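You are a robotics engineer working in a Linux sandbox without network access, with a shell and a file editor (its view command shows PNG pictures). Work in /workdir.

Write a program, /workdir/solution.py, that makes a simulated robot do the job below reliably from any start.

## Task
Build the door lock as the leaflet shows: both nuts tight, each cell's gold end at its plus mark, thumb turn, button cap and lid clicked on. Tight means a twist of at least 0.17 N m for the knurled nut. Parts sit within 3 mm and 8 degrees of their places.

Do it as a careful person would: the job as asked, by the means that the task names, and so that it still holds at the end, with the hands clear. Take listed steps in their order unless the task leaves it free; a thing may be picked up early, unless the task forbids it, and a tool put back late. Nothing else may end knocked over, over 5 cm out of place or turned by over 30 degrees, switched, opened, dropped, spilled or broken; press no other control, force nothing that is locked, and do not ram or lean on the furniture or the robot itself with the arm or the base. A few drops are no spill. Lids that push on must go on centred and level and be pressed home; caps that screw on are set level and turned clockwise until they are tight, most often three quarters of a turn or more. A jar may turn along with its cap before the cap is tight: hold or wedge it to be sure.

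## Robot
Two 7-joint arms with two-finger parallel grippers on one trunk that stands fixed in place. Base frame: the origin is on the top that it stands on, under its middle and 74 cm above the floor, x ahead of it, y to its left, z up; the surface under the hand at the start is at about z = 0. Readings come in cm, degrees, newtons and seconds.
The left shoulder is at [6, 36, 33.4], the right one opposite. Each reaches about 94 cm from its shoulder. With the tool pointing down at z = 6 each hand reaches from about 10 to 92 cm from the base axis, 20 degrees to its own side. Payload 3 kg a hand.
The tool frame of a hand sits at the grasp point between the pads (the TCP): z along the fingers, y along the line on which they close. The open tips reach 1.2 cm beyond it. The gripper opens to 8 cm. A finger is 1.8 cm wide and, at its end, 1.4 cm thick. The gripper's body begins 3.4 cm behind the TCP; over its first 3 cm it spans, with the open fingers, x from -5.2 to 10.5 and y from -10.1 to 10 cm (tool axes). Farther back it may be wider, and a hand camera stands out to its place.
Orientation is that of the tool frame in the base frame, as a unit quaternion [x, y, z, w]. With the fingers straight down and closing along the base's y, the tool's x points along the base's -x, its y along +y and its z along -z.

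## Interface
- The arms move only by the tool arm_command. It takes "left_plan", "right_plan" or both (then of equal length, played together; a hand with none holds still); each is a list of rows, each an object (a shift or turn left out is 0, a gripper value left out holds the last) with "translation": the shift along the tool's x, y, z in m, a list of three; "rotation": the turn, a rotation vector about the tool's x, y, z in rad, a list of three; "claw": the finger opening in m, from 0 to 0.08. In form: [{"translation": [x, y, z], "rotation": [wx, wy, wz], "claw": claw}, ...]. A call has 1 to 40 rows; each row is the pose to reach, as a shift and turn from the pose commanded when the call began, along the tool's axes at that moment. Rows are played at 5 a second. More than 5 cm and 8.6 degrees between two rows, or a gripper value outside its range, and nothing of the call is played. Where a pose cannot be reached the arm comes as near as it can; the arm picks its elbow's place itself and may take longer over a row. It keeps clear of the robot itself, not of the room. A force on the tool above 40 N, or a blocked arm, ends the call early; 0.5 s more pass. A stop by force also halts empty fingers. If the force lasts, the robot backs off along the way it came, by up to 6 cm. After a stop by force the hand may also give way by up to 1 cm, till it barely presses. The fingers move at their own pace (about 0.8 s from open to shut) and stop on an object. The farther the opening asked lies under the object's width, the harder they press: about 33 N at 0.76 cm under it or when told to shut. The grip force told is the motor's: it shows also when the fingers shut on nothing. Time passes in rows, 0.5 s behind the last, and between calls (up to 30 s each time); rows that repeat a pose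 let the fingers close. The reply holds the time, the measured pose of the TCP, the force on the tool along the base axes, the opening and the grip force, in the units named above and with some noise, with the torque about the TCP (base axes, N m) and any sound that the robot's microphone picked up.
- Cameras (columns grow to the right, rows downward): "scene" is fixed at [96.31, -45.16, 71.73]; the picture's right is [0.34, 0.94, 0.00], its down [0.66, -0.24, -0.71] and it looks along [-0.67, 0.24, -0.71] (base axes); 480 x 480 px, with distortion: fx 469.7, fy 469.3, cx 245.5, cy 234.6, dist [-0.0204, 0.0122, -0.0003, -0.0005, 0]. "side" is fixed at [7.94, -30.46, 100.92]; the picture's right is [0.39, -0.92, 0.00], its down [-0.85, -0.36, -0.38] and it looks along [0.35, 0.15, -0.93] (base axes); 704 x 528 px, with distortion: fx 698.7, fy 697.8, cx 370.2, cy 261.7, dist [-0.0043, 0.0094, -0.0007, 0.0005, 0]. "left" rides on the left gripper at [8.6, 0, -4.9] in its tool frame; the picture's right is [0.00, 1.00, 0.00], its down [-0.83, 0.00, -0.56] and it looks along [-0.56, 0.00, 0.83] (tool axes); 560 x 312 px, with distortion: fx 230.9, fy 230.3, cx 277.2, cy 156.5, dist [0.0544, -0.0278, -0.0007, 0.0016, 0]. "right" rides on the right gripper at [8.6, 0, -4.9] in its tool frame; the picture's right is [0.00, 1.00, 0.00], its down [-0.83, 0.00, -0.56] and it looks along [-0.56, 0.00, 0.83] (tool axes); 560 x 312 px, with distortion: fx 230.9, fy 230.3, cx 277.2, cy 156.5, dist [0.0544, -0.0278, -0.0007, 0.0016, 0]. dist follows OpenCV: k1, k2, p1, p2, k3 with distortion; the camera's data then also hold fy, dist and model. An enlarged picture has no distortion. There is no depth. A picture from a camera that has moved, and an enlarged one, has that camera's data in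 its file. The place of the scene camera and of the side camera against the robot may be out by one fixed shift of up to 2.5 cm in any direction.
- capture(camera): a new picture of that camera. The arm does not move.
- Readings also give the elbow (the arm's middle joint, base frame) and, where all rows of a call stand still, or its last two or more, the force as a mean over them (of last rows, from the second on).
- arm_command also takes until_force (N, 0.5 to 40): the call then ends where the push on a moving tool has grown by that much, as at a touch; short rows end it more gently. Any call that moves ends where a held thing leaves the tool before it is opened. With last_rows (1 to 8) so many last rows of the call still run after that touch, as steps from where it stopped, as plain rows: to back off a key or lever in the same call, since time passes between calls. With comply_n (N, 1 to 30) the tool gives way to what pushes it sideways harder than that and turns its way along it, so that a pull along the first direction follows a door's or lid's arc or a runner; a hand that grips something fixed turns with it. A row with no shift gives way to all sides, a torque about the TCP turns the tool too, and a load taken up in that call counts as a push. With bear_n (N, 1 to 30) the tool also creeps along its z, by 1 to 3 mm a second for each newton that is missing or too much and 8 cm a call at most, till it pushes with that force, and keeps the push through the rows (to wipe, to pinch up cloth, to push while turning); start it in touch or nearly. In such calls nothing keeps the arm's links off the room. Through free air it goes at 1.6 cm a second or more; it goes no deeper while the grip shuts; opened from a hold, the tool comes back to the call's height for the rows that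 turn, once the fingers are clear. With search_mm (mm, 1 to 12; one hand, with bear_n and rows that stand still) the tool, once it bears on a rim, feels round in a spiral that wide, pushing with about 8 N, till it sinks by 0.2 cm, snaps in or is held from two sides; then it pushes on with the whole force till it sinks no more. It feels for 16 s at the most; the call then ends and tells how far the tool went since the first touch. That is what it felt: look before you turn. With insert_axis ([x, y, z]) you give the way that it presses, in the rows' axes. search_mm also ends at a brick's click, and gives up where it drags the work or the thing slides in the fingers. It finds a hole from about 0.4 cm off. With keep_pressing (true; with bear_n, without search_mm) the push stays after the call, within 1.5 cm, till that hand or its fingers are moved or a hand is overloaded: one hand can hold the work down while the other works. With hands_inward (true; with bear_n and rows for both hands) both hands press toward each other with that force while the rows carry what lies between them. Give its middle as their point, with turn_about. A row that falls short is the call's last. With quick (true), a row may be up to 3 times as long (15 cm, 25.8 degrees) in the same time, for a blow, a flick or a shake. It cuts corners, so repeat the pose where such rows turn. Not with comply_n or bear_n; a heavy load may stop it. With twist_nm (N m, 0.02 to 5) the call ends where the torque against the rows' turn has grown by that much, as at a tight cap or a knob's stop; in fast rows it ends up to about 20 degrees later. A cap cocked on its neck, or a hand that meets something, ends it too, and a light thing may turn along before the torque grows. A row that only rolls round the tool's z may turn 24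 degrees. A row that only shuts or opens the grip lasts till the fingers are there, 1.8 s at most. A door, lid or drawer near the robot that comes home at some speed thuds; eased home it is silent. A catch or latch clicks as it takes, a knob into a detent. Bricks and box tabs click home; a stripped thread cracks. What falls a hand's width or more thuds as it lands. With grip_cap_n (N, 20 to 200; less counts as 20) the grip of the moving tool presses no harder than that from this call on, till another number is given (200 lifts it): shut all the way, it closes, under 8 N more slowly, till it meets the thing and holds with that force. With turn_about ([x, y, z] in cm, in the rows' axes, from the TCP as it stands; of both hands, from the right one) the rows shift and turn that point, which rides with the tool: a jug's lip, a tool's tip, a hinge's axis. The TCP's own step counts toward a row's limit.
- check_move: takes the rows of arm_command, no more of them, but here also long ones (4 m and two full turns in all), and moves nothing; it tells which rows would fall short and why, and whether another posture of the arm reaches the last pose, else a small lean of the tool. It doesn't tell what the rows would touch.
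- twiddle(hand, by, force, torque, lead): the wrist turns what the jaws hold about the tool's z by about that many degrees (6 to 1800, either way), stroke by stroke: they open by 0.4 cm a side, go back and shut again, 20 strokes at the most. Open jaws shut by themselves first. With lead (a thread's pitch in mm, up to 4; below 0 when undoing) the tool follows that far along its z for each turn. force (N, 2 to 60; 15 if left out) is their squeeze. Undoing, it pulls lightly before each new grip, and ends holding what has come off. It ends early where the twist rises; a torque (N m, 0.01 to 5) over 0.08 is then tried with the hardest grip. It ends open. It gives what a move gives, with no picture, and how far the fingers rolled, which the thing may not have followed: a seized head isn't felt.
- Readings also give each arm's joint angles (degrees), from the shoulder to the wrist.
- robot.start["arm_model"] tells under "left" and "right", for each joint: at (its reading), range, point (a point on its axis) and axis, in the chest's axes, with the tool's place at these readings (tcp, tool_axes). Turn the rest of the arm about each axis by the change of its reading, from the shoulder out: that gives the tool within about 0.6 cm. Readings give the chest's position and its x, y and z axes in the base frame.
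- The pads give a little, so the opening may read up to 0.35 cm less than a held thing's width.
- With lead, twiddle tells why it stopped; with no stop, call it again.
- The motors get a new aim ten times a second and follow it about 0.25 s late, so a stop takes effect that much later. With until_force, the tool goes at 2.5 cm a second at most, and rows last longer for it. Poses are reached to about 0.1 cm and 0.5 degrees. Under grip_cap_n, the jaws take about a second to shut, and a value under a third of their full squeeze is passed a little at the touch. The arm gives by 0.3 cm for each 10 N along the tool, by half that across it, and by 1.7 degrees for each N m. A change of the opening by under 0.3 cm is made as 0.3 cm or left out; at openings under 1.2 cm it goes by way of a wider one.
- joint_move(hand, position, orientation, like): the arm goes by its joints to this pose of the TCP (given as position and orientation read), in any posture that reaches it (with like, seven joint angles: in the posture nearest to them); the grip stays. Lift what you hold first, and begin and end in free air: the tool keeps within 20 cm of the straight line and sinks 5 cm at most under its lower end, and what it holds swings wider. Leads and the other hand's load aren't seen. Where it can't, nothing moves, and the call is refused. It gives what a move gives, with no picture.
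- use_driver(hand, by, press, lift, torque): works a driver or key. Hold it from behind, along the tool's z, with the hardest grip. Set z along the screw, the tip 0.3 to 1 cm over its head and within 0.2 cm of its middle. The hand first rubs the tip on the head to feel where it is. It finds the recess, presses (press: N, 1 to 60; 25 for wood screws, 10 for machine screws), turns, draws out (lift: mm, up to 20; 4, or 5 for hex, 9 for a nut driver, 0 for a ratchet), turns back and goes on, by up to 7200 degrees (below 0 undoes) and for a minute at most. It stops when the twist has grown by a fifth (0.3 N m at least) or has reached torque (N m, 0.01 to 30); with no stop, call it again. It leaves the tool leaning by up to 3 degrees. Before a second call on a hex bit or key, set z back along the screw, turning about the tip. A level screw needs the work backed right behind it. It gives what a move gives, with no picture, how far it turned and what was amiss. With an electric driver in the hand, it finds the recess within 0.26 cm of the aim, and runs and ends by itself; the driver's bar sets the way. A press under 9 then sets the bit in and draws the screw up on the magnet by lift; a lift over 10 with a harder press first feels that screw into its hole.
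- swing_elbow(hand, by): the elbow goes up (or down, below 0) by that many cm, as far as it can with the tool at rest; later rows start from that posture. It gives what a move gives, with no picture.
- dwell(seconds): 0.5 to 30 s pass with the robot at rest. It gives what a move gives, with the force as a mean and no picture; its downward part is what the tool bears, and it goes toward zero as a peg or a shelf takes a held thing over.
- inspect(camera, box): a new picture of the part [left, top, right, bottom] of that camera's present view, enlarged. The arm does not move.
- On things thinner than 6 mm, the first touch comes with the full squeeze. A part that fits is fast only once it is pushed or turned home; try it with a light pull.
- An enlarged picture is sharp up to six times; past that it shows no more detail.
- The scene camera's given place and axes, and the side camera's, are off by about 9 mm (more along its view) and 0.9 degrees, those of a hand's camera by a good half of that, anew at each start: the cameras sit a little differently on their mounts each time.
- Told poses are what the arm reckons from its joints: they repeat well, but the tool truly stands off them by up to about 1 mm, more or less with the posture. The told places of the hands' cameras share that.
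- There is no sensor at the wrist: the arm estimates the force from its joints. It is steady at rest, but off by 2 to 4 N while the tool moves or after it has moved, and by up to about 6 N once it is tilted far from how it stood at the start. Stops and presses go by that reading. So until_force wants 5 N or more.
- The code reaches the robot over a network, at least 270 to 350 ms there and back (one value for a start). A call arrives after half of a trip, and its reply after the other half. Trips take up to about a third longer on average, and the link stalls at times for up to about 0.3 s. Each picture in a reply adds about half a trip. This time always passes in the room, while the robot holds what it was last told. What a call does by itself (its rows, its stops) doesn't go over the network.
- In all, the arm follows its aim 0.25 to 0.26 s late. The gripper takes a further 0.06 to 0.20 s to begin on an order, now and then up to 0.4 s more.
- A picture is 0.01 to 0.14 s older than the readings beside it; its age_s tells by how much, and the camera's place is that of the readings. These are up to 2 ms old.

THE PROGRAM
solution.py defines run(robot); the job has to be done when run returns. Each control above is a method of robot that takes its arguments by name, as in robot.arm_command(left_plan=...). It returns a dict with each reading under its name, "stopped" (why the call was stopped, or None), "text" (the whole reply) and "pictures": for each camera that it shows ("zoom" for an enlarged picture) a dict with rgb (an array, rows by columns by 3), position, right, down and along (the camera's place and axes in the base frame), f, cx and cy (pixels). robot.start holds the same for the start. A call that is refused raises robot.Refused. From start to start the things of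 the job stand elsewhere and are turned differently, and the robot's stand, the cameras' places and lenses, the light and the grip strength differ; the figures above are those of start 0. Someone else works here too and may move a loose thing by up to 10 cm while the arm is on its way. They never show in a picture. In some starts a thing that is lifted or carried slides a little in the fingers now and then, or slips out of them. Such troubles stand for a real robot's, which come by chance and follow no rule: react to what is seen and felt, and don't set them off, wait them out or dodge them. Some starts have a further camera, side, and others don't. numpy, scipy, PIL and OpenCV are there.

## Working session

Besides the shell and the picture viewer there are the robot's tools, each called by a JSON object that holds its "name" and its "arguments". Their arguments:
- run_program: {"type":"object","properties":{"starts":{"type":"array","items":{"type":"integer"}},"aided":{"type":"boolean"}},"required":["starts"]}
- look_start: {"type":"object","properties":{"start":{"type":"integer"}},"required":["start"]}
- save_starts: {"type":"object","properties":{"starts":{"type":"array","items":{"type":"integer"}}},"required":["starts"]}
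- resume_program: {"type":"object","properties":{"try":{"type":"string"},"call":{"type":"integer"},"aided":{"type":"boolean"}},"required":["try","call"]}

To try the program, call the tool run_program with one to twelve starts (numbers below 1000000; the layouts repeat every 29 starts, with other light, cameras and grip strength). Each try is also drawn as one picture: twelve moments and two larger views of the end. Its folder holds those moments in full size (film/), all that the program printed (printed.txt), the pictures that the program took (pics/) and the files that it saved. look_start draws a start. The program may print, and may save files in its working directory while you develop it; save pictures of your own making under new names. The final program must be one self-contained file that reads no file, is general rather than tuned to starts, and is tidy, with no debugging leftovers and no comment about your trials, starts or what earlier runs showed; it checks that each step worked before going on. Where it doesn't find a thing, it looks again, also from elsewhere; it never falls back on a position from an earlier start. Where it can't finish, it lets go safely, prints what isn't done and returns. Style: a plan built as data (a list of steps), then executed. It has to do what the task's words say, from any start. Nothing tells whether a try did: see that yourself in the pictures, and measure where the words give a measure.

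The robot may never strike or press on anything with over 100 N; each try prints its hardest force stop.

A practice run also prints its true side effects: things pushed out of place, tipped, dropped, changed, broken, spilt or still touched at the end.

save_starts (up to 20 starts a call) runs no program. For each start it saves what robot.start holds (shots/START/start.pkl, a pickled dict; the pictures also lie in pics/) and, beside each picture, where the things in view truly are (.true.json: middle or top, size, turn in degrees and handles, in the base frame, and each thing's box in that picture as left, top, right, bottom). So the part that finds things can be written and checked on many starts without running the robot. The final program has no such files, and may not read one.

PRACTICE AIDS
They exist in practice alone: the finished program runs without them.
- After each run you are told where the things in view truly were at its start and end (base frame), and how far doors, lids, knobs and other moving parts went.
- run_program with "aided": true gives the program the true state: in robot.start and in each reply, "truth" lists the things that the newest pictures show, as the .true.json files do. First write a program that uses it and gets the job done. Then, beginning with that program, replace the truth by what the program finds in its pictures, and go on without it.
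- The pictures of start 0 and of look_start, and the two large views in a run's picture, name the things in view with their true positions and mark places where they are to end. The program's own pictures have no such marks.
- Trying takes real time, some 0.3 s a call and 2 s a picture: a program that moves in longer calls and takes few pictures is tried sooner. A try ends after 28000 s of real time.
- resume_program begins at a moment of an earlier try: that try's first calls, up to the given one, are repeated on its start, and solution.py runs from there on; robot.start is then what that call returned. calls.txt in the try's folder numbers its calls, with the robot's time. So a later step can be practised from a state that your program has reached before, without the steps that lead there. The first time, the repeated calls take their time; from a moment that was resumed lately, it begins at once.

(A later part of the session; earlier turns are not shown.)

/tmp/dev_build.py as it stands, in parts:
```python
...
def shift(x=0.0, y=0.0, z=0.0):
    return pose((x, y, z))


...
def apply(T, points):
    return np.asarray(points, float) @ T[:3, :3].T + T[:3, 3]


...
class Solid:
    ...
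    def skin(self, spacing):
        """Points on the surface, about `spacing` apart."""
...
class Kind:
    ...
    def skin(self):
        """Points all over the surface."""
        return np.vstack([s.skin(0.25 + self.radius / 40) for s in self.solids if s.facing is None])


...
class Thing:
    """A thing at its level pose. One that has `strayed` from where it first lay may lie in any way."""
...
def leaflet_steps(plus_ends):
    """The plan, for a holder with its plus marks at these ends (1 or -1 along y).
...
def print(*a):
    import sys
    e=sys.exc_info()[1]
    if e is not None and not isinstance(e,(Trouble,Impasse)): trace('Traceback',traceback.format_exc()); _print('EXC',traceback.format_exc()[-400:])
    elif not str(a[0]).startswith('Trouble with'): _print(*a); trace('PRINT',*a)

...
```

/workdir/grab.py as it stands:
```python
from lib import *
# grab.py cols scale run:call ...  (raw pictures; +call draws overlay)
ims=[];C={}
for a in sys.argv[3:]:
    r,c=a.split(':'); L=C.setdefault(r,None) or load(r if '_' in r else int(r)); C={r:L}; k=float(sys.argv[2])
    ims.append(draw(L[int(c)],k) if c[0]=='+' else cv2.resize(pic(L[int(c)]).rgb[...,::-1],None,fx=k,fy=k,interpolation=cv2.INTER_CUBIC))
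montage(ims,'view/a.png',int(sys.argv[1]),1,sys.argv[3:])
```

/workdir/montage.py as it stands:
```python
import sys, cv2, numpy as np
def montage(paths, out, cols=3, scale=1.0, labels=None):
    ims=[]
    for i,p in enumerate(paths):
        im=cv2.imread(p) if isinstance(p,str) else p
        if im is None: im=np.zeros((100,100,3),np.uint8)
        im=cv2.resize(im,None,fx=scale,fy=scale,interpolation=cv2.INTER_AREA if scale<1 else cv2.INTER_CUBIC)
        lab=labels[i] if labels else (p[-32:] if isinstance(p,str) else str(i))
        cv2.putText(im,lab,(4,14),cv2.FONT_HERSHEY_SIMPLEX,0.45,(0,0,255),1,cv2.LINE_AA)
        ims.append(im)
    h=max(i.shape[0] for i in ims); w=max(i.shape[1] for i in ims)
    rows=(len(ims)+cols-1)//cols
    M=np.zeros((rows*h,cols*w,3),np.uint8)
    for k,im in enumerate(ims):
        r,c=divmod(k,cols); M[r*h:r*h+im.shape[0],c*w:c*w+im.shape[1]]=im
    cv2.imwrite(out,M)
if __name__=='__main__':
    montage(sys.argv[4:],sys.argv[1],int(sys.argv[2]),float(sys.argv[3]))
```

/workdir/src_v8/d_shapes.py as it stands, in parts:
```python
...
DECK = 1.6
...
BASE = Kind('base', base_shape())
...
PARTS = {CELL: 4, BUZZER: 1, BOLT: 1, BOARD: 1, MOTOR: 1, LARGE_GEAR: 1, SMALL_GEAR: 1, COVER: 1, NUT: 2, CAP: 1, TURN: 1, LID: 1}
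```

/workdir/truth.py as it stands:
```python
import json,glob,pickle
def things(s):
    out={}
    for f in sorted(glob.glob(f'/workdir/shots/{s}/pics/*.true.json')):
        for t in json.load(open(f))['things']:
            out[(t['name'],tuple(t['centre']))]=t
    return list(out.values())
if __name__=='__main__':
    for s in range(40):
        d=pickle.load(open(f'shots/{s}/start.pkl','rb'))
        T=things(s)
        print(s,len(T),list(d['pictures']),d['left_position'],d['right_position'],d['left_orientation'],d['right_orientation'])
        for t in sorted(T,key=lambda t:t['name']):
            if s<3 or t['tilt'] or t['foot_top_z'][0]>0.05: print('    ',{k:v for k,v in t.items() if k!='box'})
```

```bash
cd /workdir && awk -F: '$1>=1218 && $1<=1350' runs/047_start82/trace.txt | grep -v "can look there" | cut -c1-260
```

```text
1219: in hand [0.03 0.00 0.00 -0.00 -0.01 -0.07] 0.91 [0.04 -0.01 0.00 -0.23 -0.03 -0.09] 0.91 1.13
1220: host [0.01 0.02 -0.03 0.00 0.00 0.29] 0.80
1222: over seat [-0.06 0.04 -0.00 -0.00 -0.01 -0.08] [-0.20 0.80 2.40]
1223: down True [0.03 -0.02 0.55] [-0.30 1.30 3.70] TRUE [-0.04 0.04 -0.13] 0 tilt 0
1224: slid False [0.04 -0.05 0.53] [-2.80 3.80 7.60]
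1225: down True [0.03 0.00 0.54] [-1.40 0.80 2.70] TRUE [-0.04 0.04 -0.13] 0 tilt 0
1226: slid False [0.05 -0.06 0.53] [-5.40 5.20 8.30]
1227: down True [0.06 -0.07 0.55] [-2.30 3.80 3.80] TRUE [-0.04 0.04 -0.23] 0 tilt 1
1228: slid False [0.01 -0.07 0.53] [0.00 5.10 6.80]
1229: down True [0.00 -0.07 0.53] [1.50 4.20 3.90] TRUE [-0.04 0.14 -0.13] 0 tilt 0
1230: slid False [0.05 -0.01 0.53] [-2.70 2.00 7.90]
1231: down True [0.04 0.00 0.54] [-1.60 1.50 4.60] TRUE [-0.04 0.04 -0.13] 0 tilt 0
1232: slid False [-0.08 -0.02 0.55] [1.60 1.50 10.00]
1233: down True [-0.08 -0.02 0.55] [1.80 1.20 6.00] TRUE [0.06 0.04 -0.13] 0 tilt 0
1235:    !! trouble: the left hand did not get where it was sent  {'left_position': [28.24, -13.99, 11.41], 'left_force': [-12.9, 9.1, 17.6], 'left_joint angles': [59.9, 20.4, 5.8, 127.3, -2.9, 33.5, 22.6]}
1237:    !! trouble: the left hand did not get where it was sent  {'left_position': [28.69, -13.91, 14.25], 'left_force': [0.6, 1.5, 2.0], 'left_joint angles': [59.4, 16.8, 6.1, 127.3, -2.7, 36.5, 22.3]}
1241: in hand [0.52 -0.06 -0.13 -0.00 0.00 3.36] 0.44 [0.52 -0.07 -0.23 0.06 1.55 3.43] 0.45 1.11
1242: set down [-0.13 -0.04 2.46] [1.20 1.40 1.60]
1247:   hit lid 0.00 0.83
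1248: examine lid [44.13 -7.38 0.00] 2.71 160 ['0:0.56/0.46', '0:0.56/0.46', '0:0.06/0.04', '90:0.07/0.04', '90:0.14/0.08', '90:0.12/0.07', '90:0.16/0.07', '90:0.04/0.01', '90:0.09/0.04', '90:0.10/0.05', '90:0.25/0.14', '90:0.14/0.06', '90:0.11/0.04', '90:0.15
1252: host [-0.01 0.01 0.05 -0.00 0.00 0.08] 0.81
1252: seated [0.03 -0.08 -0.05 1.67 0.18 0.23] 0.84 1.00 0.51 TRUE [0.05 0.17 0.00] -0 tilt 13
1253: host [-0.00 0.01 0.05 -0.00 -0.00 0.10] 0.86
1253: seated [-0.05 -0.01 -0.27 1.38 -0.03 -0.45] 0.60 0.98 0.51 TRUE [-0.08 0.10 0.00] -0 tilt 11
1254: host [0.01 0.01 0.10 -0.00 0.00 0.08] 0.88
1254: seated [-0.08 -0.08 -0.20 0.64 -0.10 0.09] 0.60 0.98 0.49 TRUE [-0.00 0.12 0.00] -0 tilt 11
1255: host [0.04 0.01 0.08 -0.00 -0.00 0.07] 0.64
1255: seated [0.07 0.01 -0.11 1.02 -0.01 -0.63] 0.54 0.85 0.49 TRUE [-0.03 0.05 0.00] -0 tilt 12
1255: audit 11 1 []
1255: == lid righting right 14.12 6.60 32.00 2463.00 daring 0.00 
1264: examine lid [44.03 -7.42 0.00] -177.79 160 ['160:0.50/0.38', '160:0.20/0.11', '160:0.15/0.08', '160:0.15/0.08', '160:0.20/0.12', '160:0.16/0.09', '160:0.42/0.26', '160:0.28/0.17', '160:0.20/0.11', '160:0.38/0.18', '160:0.16/0.09', '160:0.43/0.27', '160:0
1266: examine lid [44.18 -7.67 0.00] -177.94 None ['160:0.66/0.25', '160:0.28/0.12', '160:0.27/0.10', '160:0.40/0.20', '160:0.34/0.17', '160:0.17/0.08', '160:0.19/0.08', '160:0.14/0.07', '160:0.14/0.06', '160:0.37/0.16', '160:0.37/0.19', '160:0.22/0.09', '160:
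1266:    !! trouble: it does not lie as it did
1269:   hit lid 0.00 0.88
1270: examine lid [44.01 -7.48 0.00] 3.01 0 ['0:0.78/0.73', '0:0.78/0.73', '0:0.17/0.12', '90:0.12/0.07', '90:0.19/0.11', '90:0.11/0.05', '90:0.06/0.02', '90:0.16/0.06', '90:0.10/0.04', '90:0.08/0.04', '90:0.28/0.17', '90:0.11/0.05', '90:0.09/0.03', '90:0.26/0
1274: host [0.00 -0.03 0.07 -0.00 0.01 0.06] 0.84
1274: seated [0.04 -0.08 -0.27 0.37 -1.03 -0.31] 0.91 1.00 0.51 TRUE [0.05 0.17 0.00] -0 tilt 13
1275: host [0.01 -0.04 0.07 -0.00 0.01 0.03] 0.81
1275: seated [-0.04 -0.02 -0.29 2.05 0.18 0.08] 0.82 0.98 0.51 TRUE [-0.08 0.10 0.00] -0 tilt 11
1276: host [0.01 -0.03 0.07 -0.00 0.01 0.05] 0.82
1276: seated [0.05 -0.10 -0.11 -0.63 -0.00 -1.22] 0.67 1.00 0.51 TRUE [-0.00 0.12 0.00] -0 tilt 11
1277: host [0.00 -0.03 0.06 -0.00 0.01 0.03] 0.82
1277: seated [0.08 0.01 -0.07 0.90 0.13 0.03] 0.63 0.93 0.50 TRUE [-0.03 0.05 0.00] -0 tilt 12
1277: audit 11 1 []
1277: == lid direct left 9.62 1.20 0.00 2507.40 daring 0.00 
1285: examine lid [44.01 -7.44 0.00] 2.06 180 ['0:0.49/0.50', '0:0.47/0.48', '0:0.26/0.19', '90:0.13/0.09', '90:0.20/0.08', '90:0.48/0.24', '90:0.06/0.03', '90:0.29/0.16', '90:0.09/0.05', '90:0.11/0.06', '90:0.47/0.17', '90:0.20/0.09', '90:0.12/0.06', '90:0.14
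1285:    !! trouble: it does not lie as it did
1289: host [-0.04 0.03 0.04 -0.00 0.00 0.11] 0.87
1289: seated [-0.04 -0.10 -0.20 0.07 -0.03 1.84] 0.76 1.00 0.51 TRUE [0.05 0.17 0.00] -0 tilt 13
1290: host [-0.04 0.03 0.05 -0.00 -0.00 0.10] 0.88
1290: seated [-0.05 0.01 -0.20 2.21 0.18 -0.57] 0.70 0.99 0.51 TRUE [-0.08 0.10 0.00] -0 tilt 11
1291: host [-0.04 0.02 0.07 -0.00 0.00 0.09] 0.78
1291: seated [-0.05 -0.08 -0.16 0.34 -0.08 0.48] 0.58 0.94 0.49 TRUE [-0.00 0.12 0.00] -0 tilt 11
1292: host [-0.00 0.02 0.09 -0.00 -0.00 0.07] 0.71
1292: seated [-0.02 0.01 -0.28 0.60 -0.09 -1.04] 0.62 0.90 0.48 TRUE [-0.03 0.05 0.00] -0 tilt 12
1292: audit 11 1 []
1292: == lid righting left 17.85 6.60 32.00 2531.10 daring 0.00 
1297: examine lid [43.79 -7.04 0.00] -177.88 160 ['180:0.24/0.18', '180:0.10/0.06', '180:0.13/0.07', '180:0.43/0.24', '180:0.34/0.19', '180:0.28/0.16', '180:0.50/0.40', '180:0.31/0.23', '180:0.21/0.10', '180:0.13/0.08', '180:0.29/0.19', '180:0.34/0.19', '180:0
1297:    !! trouble: it does not lie as it did
1302: host [0.00 0.01 0.01 -0.00 0.00 0.08] 0.84
1302: seated [-0.02 -0.06 -0.18 1.81 -0.03 0.20] 0.70 1.00 0.51 TRUE [0.05 0.17 0.00] -0 tilt 13
1303: host [-0.00 0.02 0.02 -0.00 -0.00 0.10] 0.86
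1303: seated [-0.03 -0.03 -0.17 0.62 0.40 -0.24] 0.88 0.98 0.51 TRUE [-0.08 0.10 0.00] -0 tilt 11
1304: host [0.00 0.01 0.03 -0.00 -0.00 0.08] 0.80
1304: seated [-0.10 0.03 0.40 2.10 -0.17 0.18] 0.48 0.94 0.49 TRUE [-0.00 0.12 0.00] -0 tilt 11
1305: host [0.03 0.01 0.06 -0.00 -0.00 0.06] 0.74
1305: seated [0.01 0.03 -0.23 1.47 -0.16 1.84] 0.62 0.87 0.49 TRUE [-0.03 0.05 0.00] -0 tilt 12
1305: audit 11 1 []
1305: == lid righting right 18.39 6.60 32.00 2550.10 daring 0.00 
1315: examine lid [44.29 -7.70 0.00] -177.86 160 ['160:0.50/0.37', '160:0.16/0.10', '160:0.14/0.07', '160:0.18/0.09', '160:0.15/0.10', '160:0.15/0.10', '160:0.50/0.31', '160:0.29/0.18', '160:0.20/0.11', '160:0.40/0.18', '160:0.18/0.10', '160:0.22/0.18', '160:0
1317: examine lid [43.35 -7.13 0.00] -177.50 160 ['160:0.39/0.14', '160:0.30/0.10', '160:0.28/0.11', '160:0.21/0.07', '160:0.15/0.05', '160:0.17/0.06', '160:0.30/0.10', '160:0.14/0.04', '160:0.14/0.04', '160:0.55/0.17', '160:0.28/0.10', '160:0.28/0.10', '160:0
1318: near [-0.29 -0.08 -0.02 -0.00 -0.00 2.16] 0.20 FALSE [0.13 -0.35 2.70] -1 tilt 8
1318:    !! trouble: it is not under the hand
1321:   hit lid 0.00 0.88
1322: examine lid [44.00 -7.46 0.00] 2.67 0 ['0:0.76/0.72', '0:0.76/0.72', '0:0.18/0.12', '90:0.13/0.07', '90:0.20/0.11', '90:0.08/0.04', '90:0.06/0.02', '90:0.19/0.07', '90:0.09/0.04', '90:0.08/0.04', '90:0.39/0.24', '90:0.11/0.05', '90:0.07/0.03', '90:0.28/0
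1326: host [0.01 -0.05 0.08 -0.00 0.00 0.01] 0.83
1326: seated [0.02 -0.08 -0.23 0.72 0.15 -0.45] 0.91 1.00 0.51 TRUE [0.05 0.17 0.00] -0 tilt 13
1327: host [0.01 -0.04 0.08 -0.00 0.01 0.05] 0.82
1327: seated [-0.04 -0.04 -0.34 0.99 0.44 0.24] 0.82 0.97 0.51 TRUE [-0.08 0.10 0.00] -0 tilt 11
1328: host [0.00 -0.04 0.07 -0.00 0.01 0.06] 0.81
1328: seated [-0.07 -0.27 0.63 -3.58 -0.31 0.12] 0.77 0.97 0.51 TRUE [-0.00 0.12 0.00] -0 tilt 11
1329: host [0.00 -0.04 0.06 -0.00 0.01 0.06] 0.82
1329: seated [0.00 0.00 -0.19 0.65 0.02 -1.90] 0.64 0.90 0.49 TRUE [-0.03 0.05 0.00] -0 tilt 12
1333: host [0.11 0.08 0.08 -0.01 0.01 0.15] 0.72
1333: seated [0.06 0.09 0.18 1.88 -0.12 -0.20] 0.77 0.95 0.49 TRUE [-0.00 0.12 0.00] -0 tilt 11
1333: audit 11 2 []
1333: == lid direct left 11.23 1.20 0.00 2605.10 daring 0.00 
1341: examine lid [44.01 -7.45 0.00] -177.98 180 ['0:0.50/0.40', '0:0.50/0.43', '0:0.08/0.05', '90:0.05/0.02', '90:0.15/0.08', '90:0.48/0.25', '90:0.21/0.11', '90:0.12/0.05', '90:0.34/0.13', '90:0.13/0.05', '90:0.16/0.08', '90:0.24/0.12', '90:0.25/0.10', '90:0
1341:    !! trouble: it does not lie as it did
1345: host [-0.02 0.01 0.03 -0.00 0.00 0.07] 0.87
1345: seated [0.03 -0.08 -0.08 1.71 0.18 0.02] 0.82 1.00 0.51 TRUE [0.05 0.17 0.00] -0 tilt 13
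1346: host [-0.01 0.01 0.04 -0.00 -0.00 0.10] 0.80
1346: seated [-0.02 -0.01 -0.17 1.52 0.16 -0.04] 0.77 1.00 0.50 TRUE [-0.08 0.10 0.00] -0 tilt 11
1347: host [0.03 0.01 0.08 -0.00 -0.00 0.03] 0.75
1347: seated [-0.08 -0.09 -0.19 0.24 -0.20 -0.34] 0.57 0.94 0.49 TRUE [-0.00 0.12 0.00] -0 tilt 11
1348: host [0.02 0.02 0.09 -0.00 -0.00 0.07] 0.70
1348: seated [0.02 0.02 -0.32 1.00 0.04 -0.44] 0.49 0.88 0.49 TRUE [-0.03 0.05 0.00] -0 tilt 12
1348: audit 11 1 []
1348: == lid righting left 22.94 6.60 32.00 2632.10 daring 0.00 
```

```bash
cd /workdir && python grab.py 3 1 047_start82:1219 047_start82:1241 047_start82:1247 047_start82:1248 047_start82:1285 047_start82:1341; awk -F: '$1>=1170 && $1<=1262' runs/047_start75/trace.txt | grep -v "can look there\|seated\|host" | cut -c1-200; grep -n "^LID" -A8 src/d_shapes.py; grep -n "^TURN" -A4 src/d_shapes.py
```

```text
1170: slid False [-0.09 0.02 3.26] [2.00 5.00 5.20]
1171: down True [-0.21 -0.02 3.27] [3.20 3.10 0.90] FALSE [0.53 -0.33 -2.92] 1 tilt 27
1172: slid False [-0.22 -0.06 3.27] [-2.80 3.40 4.30]
1173: down True [-0.17 -0.14 3.33] [0.60 2.50 1.50] FALSE [0.53 -0.23 -3.02] 1 tilt 27
1174: slid False [-0.15 -0.03 3.24] [-3.80 6.40 7.40]
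1175: down True [-0.12 -0.09 3.32] [-1.80 3.30 2.70] FALSE [0.53 -0.23 -3.02] -0 tilt 28
1176: slid False [-0.26 0.01 3.18] [3.50 4.40 6.90]
1177: down True [-0.29 -0.01 3.13] [2.20 2.60 2.80] FALSE [0.63 -0.33 -2.82] 1 tilt 24
1178: slid False [-0.35 -0.18 3.16] [-1.30 4.00 5.00]
1179: down True [-0.23 -0.23 3.11] [1.70 1.40 -0.60] FALSE [0.53 -0.13 -2.92] 1 tilt 24
1180: slid False [-0.33 -0.05 3.02] [-4.60 3.30 3.20]
1181: down True [-0.16 -0.14 3.08] [1.20 2.20 1.30] FALSE [0.53 -0.23 -2.92] 1 tilt 25
1182: slid False [-0.51 -0.02 2.92] [1.50 2.30 2.50]
1183: down True [-0.51 -0.05 2.93] [2.30 0.90 1.40] FALSE [0.83 -0.23 -2.82] 1 tilt 24
1184: slid False [-0.49 -0.09 2.92] [-1.80 2.50 6.60]
1185: down True [-0.43 -0.10 2.94] [-0.80 0.30 1.50] FALSE [0.83 -0.23 -2.82] 1 tilt 24
1186: slid False [-0.41 -0.07 2.90] [-4.70 6.30 7.00]
1187: down True [-0.34 -0.15 2.97] [-0.90 2.50 3.10] FALSE [0.73 -0.23 -2.82] -0 tilt 25
1188: slid False [-0.50 -0.06 2.86] [3.90 4.10 6.80]
1189: down True [-0.63 -0.10 2.85] [2.50 -1.40 0.60] FALSE [0.93 -0.23 -2.72] -0 tilt 23
1190: slid False [-0.50 -0.07 2.93] [-3.50 -0.90 5.90]
1191: down True [-0.44 -0.09 2.97] [0.70 1.30 1.60] FALSE [0.83 -0.23 -2.82] 1 tilt 25
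1192: slid False [-0.58 0.09 2.81] [3.20 2.60 1.10]
1193: down True [-0.65 0.01 2.81] [3.30 1.80 0.40] FALSE [1.03 -0.33 -2.72] 1 tilt 23
1194: slid False [-0.68 -0.08 2.80] [-2.00 3.90 7.10]
1195: down True [-0.65 -0.03 2.81] [-0.50 -1.70 0.80] FALSE [1.03 -0.23 -2.72] 1 tilt 23
1196: slid False [-0.63 -0.10 2.80] [-4.80 3.50 6.40]
1197: down True [-0.53 -0.10 2.85] [0.40 0.80 2.00] FALSE [0.93 -0.23 -2.72] 1 tilt 23
1198: slid False [-0.62 -0.03 2.76] [3.80 4.00 6.10]
1199: down True [-0.75 -0.07 2.74] [2.70 -0.80 -2.00] FALSE [1.03 -0.23 -2.62] 1 tilt 22
1200: slid False [-0.64 -0.02 2.77] [-3.00 -2.70 3.40]
1201: down True [-0.66 -0.03 2.75] [-1.80 -0.50 1.60] FALSE [1.03 -0.33 -2.72] 1 tilt 23
1202: slid False [-0.69 0.05 2.66] [1.40 2.90 4.30]
1203: down True [-0.70 0.07 2.66] [2.90 2.00 0.40] FALSE [1.13 -0.33 -2.62] 2 tilt 23
1204: slid False [-0.69 0.00 2.67] [-1.20 3.10 5.60]
1205: down True [-0.70 -0.01 2.69] [-1.40 2.10 1.20] FALSE [1.13 -0.33 -2.62] 1 tilt 23
1206: slid False [-0.66 -0.05 2.70] [-7.40 6.20 7.60]
1207: down True [-0.61 -0.06 2.74] [-3.20 2.80 2.70] FALSE [1.03 -0.23 -2.72] 1 tilt 24
1208: slid False [-0.68 0.01 2.64] [-0.80 3.50 8.30]
1209: down True [-0.68 0.00 2.64] [0.80 1.40 -1.50] FALSE [1.03 -0.33 -2.62] 1 tilt 23
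1210: slid False [-0.64 0.04 2.65] [-0.60 -2.70 3.50]
1211: down True [-0.63 0.06 2.72] [-0.30 -1.90 1.50] FALSE [1.03 -0.43 -2.62] 2 tilt 24
1212: slid False [-0.80 0.14 2.62] [3.70 1.90 7.10]
1213: down True [-0.78 0.13 2.60] [3.20 0.50 -1.40] FALSE [1.13 -0.43 -2.52] 2 tilt 22
1214:    !! trouble: it does not go into its seat
1218: in hand [0.49 -0.01 -0.75 -0.00 0.00 -0.38] 0.48 [-0.07 0.03 0.25 0.09 19.73 -1.49] 0.74 1.12
1220: set down [0.08 0.01 0.15] [1.70 2.40 6.30]
1224:   hit lid 0.00 0.96
1225: examine lid [45.96 -5.51 0.00] -1.77 0 ['0:0.66/0.71', '0:0.66/0.71', '0:0.13/0.10', '90:0.21/0.11', '90:0.14/0.06', '90:0.09/0.03', '90:0.10/0.04', '90:0.11/0.04', '90:0.18/0.07', '90:0.53/0.23
1232: audit 11 1 []
1232: == lid direct left 6.47 1.20 0.00 2444.00 daring 0.00 
1236: examine lid [46.01 -5.66 0.00] -2.15 0 ['0:0.89/0.83', '90:0.12/0.09', '90:0.21/0.10', '90:0.13/0.08', '90:0.12/0.07', '90:0.07/0.03', '90:0.35/0.21', '90:0.14/0.07', '90:0.20/0.08', '90:0.30/0.
1238: examine lid [45.94 -5.74 0.00] -1.98 0 ['0:0.83/0.59', '0:0.83/0.58', '0:0.29/0.16', '160:0.26/0.20', '160:0.08/0.05', '160:0.15/0.09', '160:0.87/0.59', '160:0.07/0.05', '160:0.10/0.06', '160:0.
1239: near [-0.10 -0.00 -0.05 -0.00 0.00 -0.00] 0.81 TRUE [-0.15 -0.03 -0.05] 0 tilt 0
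1241: grip [-0.02 0.01 -0.05 0.12 0.11 -0.15] 1.12 1.20 [26.00]
1246: in hand [-0.01 -0.00 0.04 -0.01 0.00 0.02] 0.93 [-0.02 -0.01 0.05 -0.09 0.33 0.01] 1.00 1.12
1249: over seat [0.00 -0.03 -0.00 0.08 0.22 0.10] [0.60 0.40 0.00]
1250: down False [0.05 -0.07 0.14] [1.70 1.00 5.30] TRUE [0.06 -0.06 -0.17] -0 tilt 0
1256:    >> arm_command snap stopped in row 22 (left hand): the force on the tool changed by as much as was asked; the commanded pose now lies on the row's line, as far along as the tool got
1256: pressed [0.03 -0.01 0.11] [2.20 -0.90 1.70] 0 TRUE [0.06 -0.06 -0.07] -0 tilt 0
1261: PRINT The lock is built.
1261: END cpu 179.87
245:LID = Kind('lid', [block((-4.1, 4.1), (-3.3, 3.3), (-0.1, 2.2), 'black', 0.22),
246-                   block((-1.77, 1.77), (-0.6, 0.6), (1.95, 3.2), 'grey', 0.28)],
247-           180, (Grip((0, 0, 2.8), 0.42, 1.2, fits=True), Grip((0, 0, 2.8), 0.42, 3.4, ACROSS), Grip((0, 0, 1.2), 0.5, 6.6)),
248-           falls=(SIDE, turn(y=90), turn(x=160), OVER))
249-RACK = Kind('rack', [block((-7.4, 7.4), (-1.49, 1.49), (0, 0.5), 'wood', 0.05)]
250-            + [block((x + side - 0.125, x + side + 0.125), (-1.49, 1.49), (0.5, 0.9), 'wood')
251-               for x in (-5.7, -1.9, 1.9, 5.7) for side in (-0.87, 0.87)],
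252-            180, (), tuple(shift(x) for x in np.linspace(-3.8, 3.8, 9)))
253-LEAFLET_STAND = Solid([(x, y, z) for x in (-21, 21) for y, z in ((0, 0), (14.4, 26.6), (20, 26.6), (20, 0))], '')
241:TURN = Kind('thumb turn', [rod(0, 0, (0, 0.7), 1.49, 'black'), block((-1.69, 1.69), (-0.445, 0.445), (0.67, 2.2), 'black', 0.28),
242-                           underside(disc(0, 0, 0, 0.36, ''))],
243-            180, (Grip((0, 0, 1.55), 0.6, 0.9, fits=True), Grip((0, 0, 1.45), 0.45, 3.4, ACROSS), Grip((0, 0, 0.4), 0.5, 2.9)),
244-            tuple(turn(z=a) for a in range(0, 180, 20)), (turn(x=122), turn(y=77), OVER))
245-LID = Kind('lid', [block((-4.1, 4.1), (-3.3, 3.3), (-0.1, 2.2), 'black', 0.22),
```

View /workdir/view/a.png

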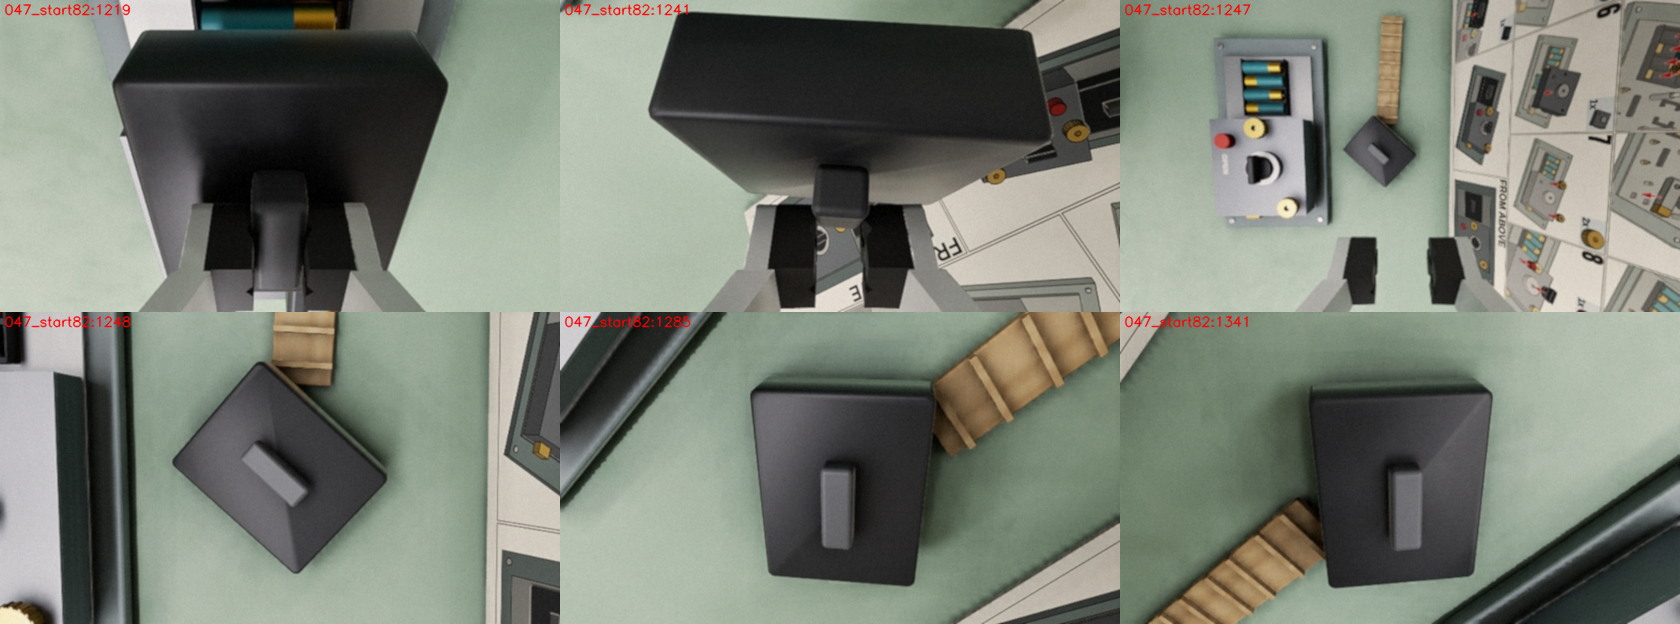

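```bash
cd /workdir && awk -F: '$1>=1128 && $1<=1170' runs/047_start75/trace.txt | grep -v "can look there\|seated" | cut -c1-200 | head -24; python - <<'E'
from lib import *
steps=leaflet_steps((1,-1,1,-1)); B=Thing(BASE,np.eye(4))
for k in (10,15):
  st=steps[k]; print(st.kind.name,st.kind.radius,DECK)
  S=B.solids+[s for d in steps[:k] for s in Thing(d.kind,d.seat).solids]; pts=np.vstack([s.skin(.2) for s in S])
  for aside in np.arange(2*st.kind.radius-7.6,0,-1.5):
    for sg in (1,-1):
        T=shift(sg*aside,0,2.3+st.entry)@st.seat; print(round(aside,1),sg,round(cdist(apply(T,st.kind.skin),pts).min(),2), T[2,3].round(2))
E
```

```text
1129:    >> arm_command snap stopped in row 24 (left hand): the force on the tool changed by as much as was asked; the commanded pose now lies on the row's line, as far along as the tool got
1129: pressed [-0.00 -0.00 0.05] [1.70 1.20 1.30] 0 TRUE [-0.04 0.05 -0.08] 0 tilt 0
1132: host [0.03 -0.00 -0.13 0.00 -0.01 0.09] 0.89
1132: == lid direct left 5.02 1.20 0.00 2205.70 daring 0.00 
1136: examine lid [45.87 -6.54 0.00] -47.37 0 ['0:0.71/0.77'] TRUE [-0.13 0.11 0.00] -0 tilt 0
1138: near [0.01 -0.03 -0.02 -0.00 0.00 -0.08] 0.84 TRUE [-0.15 0.09 -0.02] -0 tilt 0
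1140: grip [0.02 0.02 0.02 -0.15 -0.06 -0.05] 1.12 1.20 [26.00]
1144: in hand [-0.04 -0.01 0.03 0.01 0.01 -0.07] 0.88 [-0.04 0.01 0.03 0.34 0.29 -0.03] 0.90 1.12
1145: host [-0.04 0.03 -0.07 0.00 0.01 0.04] 0.84
1147: over seat [-0.03 -0.00 -0.02 -0.08 -0.20 0.05] [1.50 -0.50 -0.50]
1148: down True [-0.02 -0.06 0.61] [1.90 1.20 2.10] TRUE [-0.07 0.09 -0.27] 0 tilt 1
1149: slid False [0.06 -0.02 0.59] [-2.40 1.70 5.30]
1150: down True [0.05 -0.02 0.61] [-0.20 -2.10 2.50] TRUE [-0.07 0.09 -0.27] 0 tilt 1
1151: slid False [0.08 -0.08 0.59] [-2.70 2.20 7.00]
1152: down True [0.07 -0.09 0.62] [-1.70 2.90 3.40] TRUE [-0.17 0.19 -0.27] 0 tilt 1
1153: slid False [-0.05 -0.04 0.58] [3.70 1.50 4.90]
1154: down True [-0.09 0.03 0.57] [1.80 1.70 0.30] TRUE [0.03 0.09 -0.17] 0 tilt 0
1155: slid False [0.05 -0.01 0.57] [-1.50 -1.40 4.80]
1156: down True [0.04 -0.02 0.57] [-1.90 2.00 7.00] TRUE [-0.07 0.09 -0.17] 0 tilt 0
1157: slid False [-0.03 0.02 0.56] [1.20 1.30 6.70]
1158: down True [-0.07 -0.01 0.57] [3.20 -0.40 1.80] TRUE [0.03 0.09 -0.17] 0 tilt 0
1161: in hand [0.46 0.14 -0.19 -0.01 0.00 0.96] 0.50 [0.47 -0.03 -0.19 -2.98 -0.27 -0.35] 0.59 1.12
1162: host [-0.02 0.00 -0.02 0.00 0.01 -0.10] 0.65
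1164: over seat [0.18 -0.16 0.12 -0.02 0.26 -0.04] [2.70 0.50 0.10]
cover 8.549163701789784 1.6Traceback (most recent call last):
  File "<stdin>", line 5, in <module>
  File "/workdir/src/a_geom.py", line 103, in skin
    for a, b, c in self.points[ConvexHull(self.points).simplices]:
                               ~~~~~~~~~~^^^^^^^^^^^^^
  File "scipy/spatial/_qhull.pyx", line 2492, in scipy.spatial._qhull.ConvexHull.__init__
  File "scipy/spatial/_qhull.pyx", line 356, in scipy.spatial._qhull._Qhull.__init__
scipy.spatial._qhull.QhullError: QH6154 Qhull precision error: Initial simplex is flat (facet 1 is coplanar with the interior point)

While executing:  | qhull i Qt
Options selected for Qhull 2020.2.r 2020/08/31:
  run-id 948225550  incidence  Qtriangulate  _pre-merge  _zero-centrum
  _max-width 21  Error-roundoff 1.5e-14  _one-merge 1e-13  _near-inside 5.1e-13
  Visible-distance 2.9e-14  U-max-coplanar 2.9e-14  Width-outside 5.9e-14
  _wide-facet 1.8e-13  _maxoutside 1.2e-13

The input to qhull appears to be less than 3 dimensional, or a
computation has overflowed.

Qhull could not construct a clearly convex simplex from points:
- p3(v4):    11   5.9   1.6
- p1(v3):   -11   5.9   1.6
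- p2(v2):    11  -5.9   1.6
- p0(v1):   -11  -5.9   1.6

The center point is coplanar with a facet, or a vertex is coplanar
with a neighboring facet.  The maximum round off error for
computing distances is 1.5e-14.  The center point, facets and distances
to the center point are as follows:

center point     0.01        0      1.6

facet p1 p2 p0 distance=    0
facet p3 p2 p0 distance=    0
facet p3 p1 p0 distance=    0
facet p3 p1 p2 distance=    0

These points either have a maximum or minimum x-coordinate, or
they maximize the determinant for k coordinates.  Trial points
are first selected from points that maximize a coordinate.

The min and max coordinates for each dimension are:
  0:     -10.7     10.72  difference= 21.42
  1:     -5.91      5.91  difference= 11.82
  2:       1.6       1.6  difference=    0

If the input should be full dimensional, you have several options that
may determine an initial simplex:
  - use 'QJ'  to joggle the input and make it full dimensional
  - use 'QbB' to scale the points to the unit cube
  - use 'QR0' to randomly rotate the input for different maximum points
  - use 'Qs'  to search all points for the initial simplex
  - use 'En'  to specify a maximum roundoff error less than 1.5e-14.
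  - trace execution with 'T3' to see the determinant for each point.

If the input is lower dimensional:
  - use 'QJ' to joggle the input and make it full dimensional
  - use 'Qbk:0Bk:0' to delete coordinate k from the input.  You should
    pick the coordinate with the least range.  The hull will have the
    correct topology.
  - determine the flat containing the points, rotate the points
    into a coordinate plane, and delete the other coordinates.
  - add one or more points to make the input full dimensional.
```

```bash
cd /workdir && python - <<'E'
from lib import *
steps=leaflet_steps((1,-1,1,-1)); B=Thing(BASE,np.eye(4))
for k in (10,15):
  st=steps[k]; print(st.kind.name,st.kind.radius,DECK)
  pts=np.vstack([BASE.skin]+[apply(d.seat,d.kind.skin) for d in steps[:k]]); print(pts[:,2].max())
  for aside in np.arange(2*st.kind.radius-7.6,0,-1.5):
    for sg in (1,-1):
        T=shift(sg*aside,0,2.3+st.entry)@st.seat; print(round(aside,1),sg,round(cdist(apply(T,st.kind.skin),pts).min(),2), T[2,3].round(2))
print([(k.name,round(k.radius,1)) for k in PARTS])
E
cat src/d_shapes.py | sed -n 103,175p; grep -n "^def identify" -A32 src/e_vision.py
```

```text
cover 8.549163701789784 1.6
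6.68
9.5 1 3.12 9.0
9.5 -1 3.12 9.0
8.0 1 2.84 9.0
8.0 -1 2.78 9.0
6.5 1 2.33 9.0
6.5 -1 2.32 9.0
5.0 1 2.32 9.0
5.0 -1 2.32 9.0
3.5 1 2.32 9.0
3.5 -1 2.33 9.0
2.0 1 2.32 9.0
2.0 -1 2.32 9.0
0.5 1 2.32 9.0
0.5 -1 2.32 9.0
lid 5.172489130651284 1.6
8.399999999999999
2.7 1 0.86 7.3
2.7 -1 3.21 7.3
1.2 1 0.86 7.3
1.2 -1 1.87 7.3
[('cell', np.float64(2.6)), ('buzzer', np.float64(0.7)), ('bolt', np.float64(3.3)), ('board', np.float64(3.1)), ('motor', np.float64(3.6)), ('large gear', np.float64(1.8)), ('small gear', np.float64(1.2)), ('cover', np.float64(8.5)), ('nut', np.float64(1.2)), ('button cap', np.float64(0.9)), ('thumb turn', np.float64(1.7)), ('lid', np.float64(5.2))]

@dataclass(eq=False)
class Kind:
    """A kind of part. It is the same when turned by `period`, and has about the same colours when moved by `doubts`.

    `falls` are the turns in which it may come to rest after a fall. Each makes a Kind of its own: the same `part`,
    moved by `rest`.
    """
    name: str
    solids: list
    period: float = 360
    grips: tuple = ()
    doubts: tuple = (np.eye(4),)
    falls: tuple = ()
    part: 'Kind' = None
    rest: np.ndarray = None

    def __post_init__(self):
        if self.part is None:
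            self.part, self.rest = self, np.eye(4)

    @cached_property
    def lies(self):
        """The part upright and in each way that it may lie after a fall."""
        return [self, *map(self.fallen, self.falls)]

    def fallen(self, fall):
        rest = shift(*-apply(fall, self.middle)[:2], -(self.points @ fall[2, :3]).min()) @ fall
        solids = placed(self.solids, rest)
        for solid in solids:
            solid.sharp |= fall is not OVER
        grips = []
        for grip in self.grips:
            ways = [(rest @ pose(yaw=yaw + more))[:3, 1] for yaw in grip.yaws for more in range(0, 360, max(self.period, 90))]
            yaws = {round(np.degrees(np.arctan2(-x, y))) % 360 for x, y, z in ways if abs(z) < 0.4}
            grips.append(Grip(apply(rest, grip.centre), grip.depth, grip.width, tuple(sorted(yaws))))
        period = self.period if fall is OVER else 360
        return Kind(self.name, solids, period, tuple(grip for grip in grips if grip.yaws),
                    tuple(turn(z=yaw) for yaw in range(0, period, 30)), part=self, rest=rest)

    def perched(self, at):
        """The part turned as at this pose, with every grip in which the pads would meet it squarely from both sides."""
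        kind = self.fallen(shift(*-at[:3, 3]) @ at)
        skin, grips = np.vstack([s.skin(0.12) for s in kind.solids if s.facing is None]), {}
        for grip, depth, yaw in itertools.product(self.grips, (0.55, 0.3, 0.05), range(0, 180, 10)):
            place = pose(apply(kind.rest, grip.centre), yaw)
            local = apply(inv(place), skin)
            local = local[(np.abs(local[:, :2]) < (0.9, 4.4)).all(1) & (local[:, 2] > -depth)]
            low, high = local[:, 1].min(initial=9), local[:, 1].max(initial=-9)
            near, far = (local[(np.abs(local[:, 1] - side) < 0.05) & (local[:, 2] > 0.12 - depth)][:, ::2] for side in (low, high))
            askew = cdist(near, far).min(initial=9) / (high - low)
            if askew < 0.3 and 0.7 < high - low < 7:
                way = (*np.round(place[:3, 3] / 0.3), depth, round(yaw / 30))
                option = Grip(apply(place, [0, (low + high) / 2, 0]), depth, high - low, (yaw, yaw + 180))
                grips[way] = min(grips.get(way, (np.inf,)), (high - low + askew, option), key=lambda item: item[0])
        return replace(kind, grips=tuple(grip for _, grip in sorted(grips.values(), key=lambda item: item[0])), doubts=(np.eye(4),))

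    @cached_property
    def points(self):
        return np.vstack([s.points for s in self.solids])

    @cached_property
    def radius(self):
        return norm(self.points[:, :2]).max()

    @cached_property
    def height(self):
        return self.points[:, 2].max()

    @cached_property
    def middle(self):
        """About where the weight is."""
        return self.skin.mean(0)
274:def identify(view, kinds, guess, known):
275-    """Which of the kinds the view shows at about the guess, and its level pose; None if it shows none of them.
276-
277-    The kind and pose that account for the most edges win; the first kind, at the guess, has a start, and needs
278-    less proof if it is `known` to have lain there.
279-    """
280-    picture, found = view[0], []
281-    for kind in kinds:
282-        slack = 0.05 if kind.part is kind else 4
283-        best = 0
284-        for start in [guess] * (kind is kinds[0]) + [at for _, at in spot(picture, kind, guess[:3, 3], 1.5, z=guess[2, 3])]:
285-            for doubt in kind.doubts:
286-                at, edges = fit([view], kind.solids, start @ doubt, (0.8, 0.8, 0.03 + slack / 40, slack, slack, 8), 0.5)
287-                colours, count = likeness(picture, kind, at) + 0.2, len(outline(picture, kind.solids, at, view[1])[0])
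288-                best = max(best, edges * colours)
289-                LAST.append((kind, edges, edges * colours, at, count))
290-                expected = kind is kinds[0] and abs(wrap(yaw_of(at) - yaw_of(guess), kind.period)) < 30
291-                ease = 0.75 if known and expected and norm((at - guess)[:2, 3]) < 0.8 else 1
292-                plain = edges > 0.8 and (kind.part is kind or colours > 0.5)
293-                fair = edges * colours > ease * (0.6 if kind.part in (BUZZER, TURN) else 0.38)
294-                if plain or fair and edges > (0.52 if kind.radius < 3 else 0.4):
295-                    yaw = yaw_of(guess) + wrap(yaw_of(at) - yaw_of(guess), kind.period)
296-                    weight = count * (edges - 0.5 + 0.07 * expected) * colours * 1.5 ** np.sign(marks_shown(picture, kind, at))
297-                    found.append((weight, kind, pose((*at[:2, 3], guess[2, 3]), yaw)))
298-            if best > 0.75:
299-                break
300-    return max(found, key=lambda item: item[0])[1:] if found else None
301-
302-
303-LAST = []
304-
305-
306-# ---------------------------------------------------------------- finding a part that lies anyhow
```

```bash
cd /workdir && cat t_id.py | head -40; cat t_ex.py | head -40; grep -n "^def fit" -A48 src/e_vision.py
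```

```text
from lib import *
S=pickle.load(open('set_close.pkl','rb')); part=int(sys.argv[1]); sel=sys.argv[2]; names=sys.argv[3:]
S=[d for d in S if {'fall':d['t'] and d['t']['tilt']>20,'up':d['t'] and d['t']['tilt']<=20,'none':not d['t']}[sel] and (not names or d['kind'] in names)]
if sel=='none': S=S[::3]
n=ok=0; t0=time.time()
for d in S[part::2]:
    p=pic(d['e']); k=KINDS[d['kind']]; b=Bench(); b.things=[t for t in state(d['e']) if not(t.kind is k and norm(t.xy-d['guess'][:2,3])<2.5) and t.kind is not LEAFLET]
    view=(p,b.solids(d['guess'][:2,3],k.radius+10)+placed(finger_solids(p.opening),p.tool))
    g=d['guess'].copy(); g[2,3]=.5*(g[2,3]>.3); LAST[:]=[]
    r=identify(view,k.lies,g); t=d['t']
    if t is None: good=r is None
    elif r is None: good=False
    else:
        T=r[1]@r[0].rest; mid=apply(T,(k.points.min(0)+k.points.max(0))/2); tl=tilt_of(T)
        good=norm(mid[:2]-t['centre'][:2])<.5 and (abs(tl-t['tilt'])<15 or k is BOLT and abs(180-tl-t['tilt'])<15) and (t['tilt']>20 or abs(wrap(yaw_of(T)-t['yaw'],k.period))<8)
    n+=1; ok+=good
    if not good or sel=='fall' and names: print('ok ' if good else 'BAD',d['run'][1:],d['e']['call'],k.name,'true',t and t['tilt'],'got',r and round(tilt_of(r[0].rest)),r and t and (mid-t['centre']).round(1),' '.join(f'{tilt_of(v.rest):.0f}:{e:.2f}/{s:.2f}/{c}' for v,e,s,a,c in [max((x for x in LAST if x[0] is v),key=lambda x:x[4]*(x[1]-.5)*x[2]/max(x[1],.01),default=(v,0,0,0,0)) for v in k.lies]),flush=True)
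print(ok,n,round(time.time()-t0))
from lib import *
import re,collections
R=collections.defaultdict(list)
for run in sys.argv[1:]:
  L=load(run)
  for l in open(f'runs/{run}/trace.txt'):
    m=re.match(r'(\d+): examine (.*?) \[(.*?)\] (\S+) (\S+) (\S+) (True|False)',l)
    if not m: continue
    e=L[int(m[1])]; k=KINDS[m[2]]; p=pic(e); g=pose(np.array(m[3].split(),float)*[1,1,0],float(m[4]))
    b=Bench(); b.things=[t for t in state(e) if not(t.kind is k and norm(t.xy-g[:2,3])<2)]
    tr=[(true_pose(t)) for t in e['read']['truth'] if KIND.get(t['name']) is k]
    if k is RACK: tr=[pose((*t['centre'][:2],0),t['yaw']) for t in e['read']['truth'] if t['name']=='cell rest']
    T=min(tr,key=lambda T:norm((T-g)[:2,3]),default=None); real=T is not None and norm((T-g)[:2,3])<(1.5 if k is not RACK else 9)
    if real: g[2,3]=T[2,3]
    t0=time.time(); at=identify((p,b.solids(g[:2,3],k.radius+10)+placed(finger_solids(p.opening),p.tool)),k,g); dt=time.time()-t0
    err=(norm((LAST[2]-T)[:2,3]),abs(wrap(yaw_of(LAST[2])-yaw_of(T),k.period))*(k.period!=ROUND)) if real else (0,0)
    R[k.name,bool(real),at is not None].append((*LAST[:2],*err,dt))
    if real!=(at is not None) or real and (err[0]>.4 or err[1]>5) or k is RACK: print(run,m[1],k.name,real,at is not None,np.round([*LAST[:2],*err],2),LAST[2][:2,3].round(1))
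for k in sorted(R): a=np.array(R[k]); print(k,len(a),'edges %.2f-%.2f col %.2f-%.2f err %.2f %.0f t %.1f'%(a[:,0].min(),a[:,0].max(),a[:,1].min(),a[:,1].max(),a[:,2].max(),a[:,3].max(),a[:,4].max()))
219:def fit(views, solids, guess, spread, reach=0.3, start=None):
220-    """The pose that lays a shape on the edges of the views (picture, solids in the way), and the share of edges found.
221-
222-    `spread` tells how far the pose may be off the guess, along and about the shape's axes.
223-    """
224-    T = guess if start is None else start
225-    trust = 1 / np.square(np.array(spread, float))
226-    found = 0.0
227-    for span in np.geomspace(reach, 0.06, 3 + int(np.log2(reach / 0.06) * 1.5)):
228-        slopes, misses, weights, scales, hits = [], [], [], [], []
229-        for picture, hiding in views:
230-            points, normals = outline(picture, solids, T, hiding)
231-            if len(points) < 8:
232-                continue
233-            view = inv(picture.at) @ T
234-            local = apply(view, points)
235-            uv, size = picture.pixels(local), local[:, 2] / picture.focal[0]
236-            offset, contrast = nearest_edges(picture, uv, normals, np.maximum(span / size, 1.6))
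237-            moves = [picture.pixels(apply(view @ twist(v), points)) - uv for v in 1e-3 * np.eye(6)]
238-            slopes.append(np.array([(m * normals).sum(1) * size / 1e-3 for m in moves]).T)
239-            misses.append(offset * size)
240-            scales.append(np.maximum(span / 3.5, 0.6 * size))
241-            hits.append(contrast > 0.6)
242-            weights.append(hits[-1] * np.minimum(contrast / 2, 1) * min(1, 150 / len(points)) / (0.03 ** 2 + size ** 2 / 2))
243-        if not slopes:
244-            return T, 0.0
245-        J, miss, weight, scale, hit = (np.concatenate(a) for a in (slopes, misses, weights, scales, hits))
246-        step, off = np.zeros(6), untwist(inv(guess) @ T)
247-        for ease in (3, 2, 1.5, 1, 1, 1):
248-            w = weight / (1 + ((miss - J @ step) / (ease * scale)) ** 2) ** 2
249-            step = np.linalg.solve(J.T @ (J * w[:, None]) + np.diag(trust), J.T @ (w * miss) - trust * off)
250-        T = T @ twist(step)
251-        found = float(np.mean(hit & (np.abs(miss - J @ step) < scale + 0.02)))
252-    return T, found
253-
254-
255-def likeness(picture, kind, at):
256-    """How well the colours show this kind at about this pose."""
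257-    near = np.array([*at[:2, 3], yaw_of(at)]) + 0.15 * np.array(list(itertools.product((-1, 0, 1), (-1, 0, 1), [0])))
258-    return match(picture, kind, near, at[2, 3]).max()
259-
260-
261-def marks_shown(picture, kind, at):
262-    """How many of the holes and dots that a kind turns to the camera stand out there, less those that do not."""
263-    count = 0
264-    for mark in placed([s for s in kind.solids if s.facing is not None and not s.colour], at):
265-        middle = mark.points.mean(0)
266-        toward = picture.at[:3, 3] - middle
267-        if toward @ mark.facing > 0.4 * norm(toward):
```

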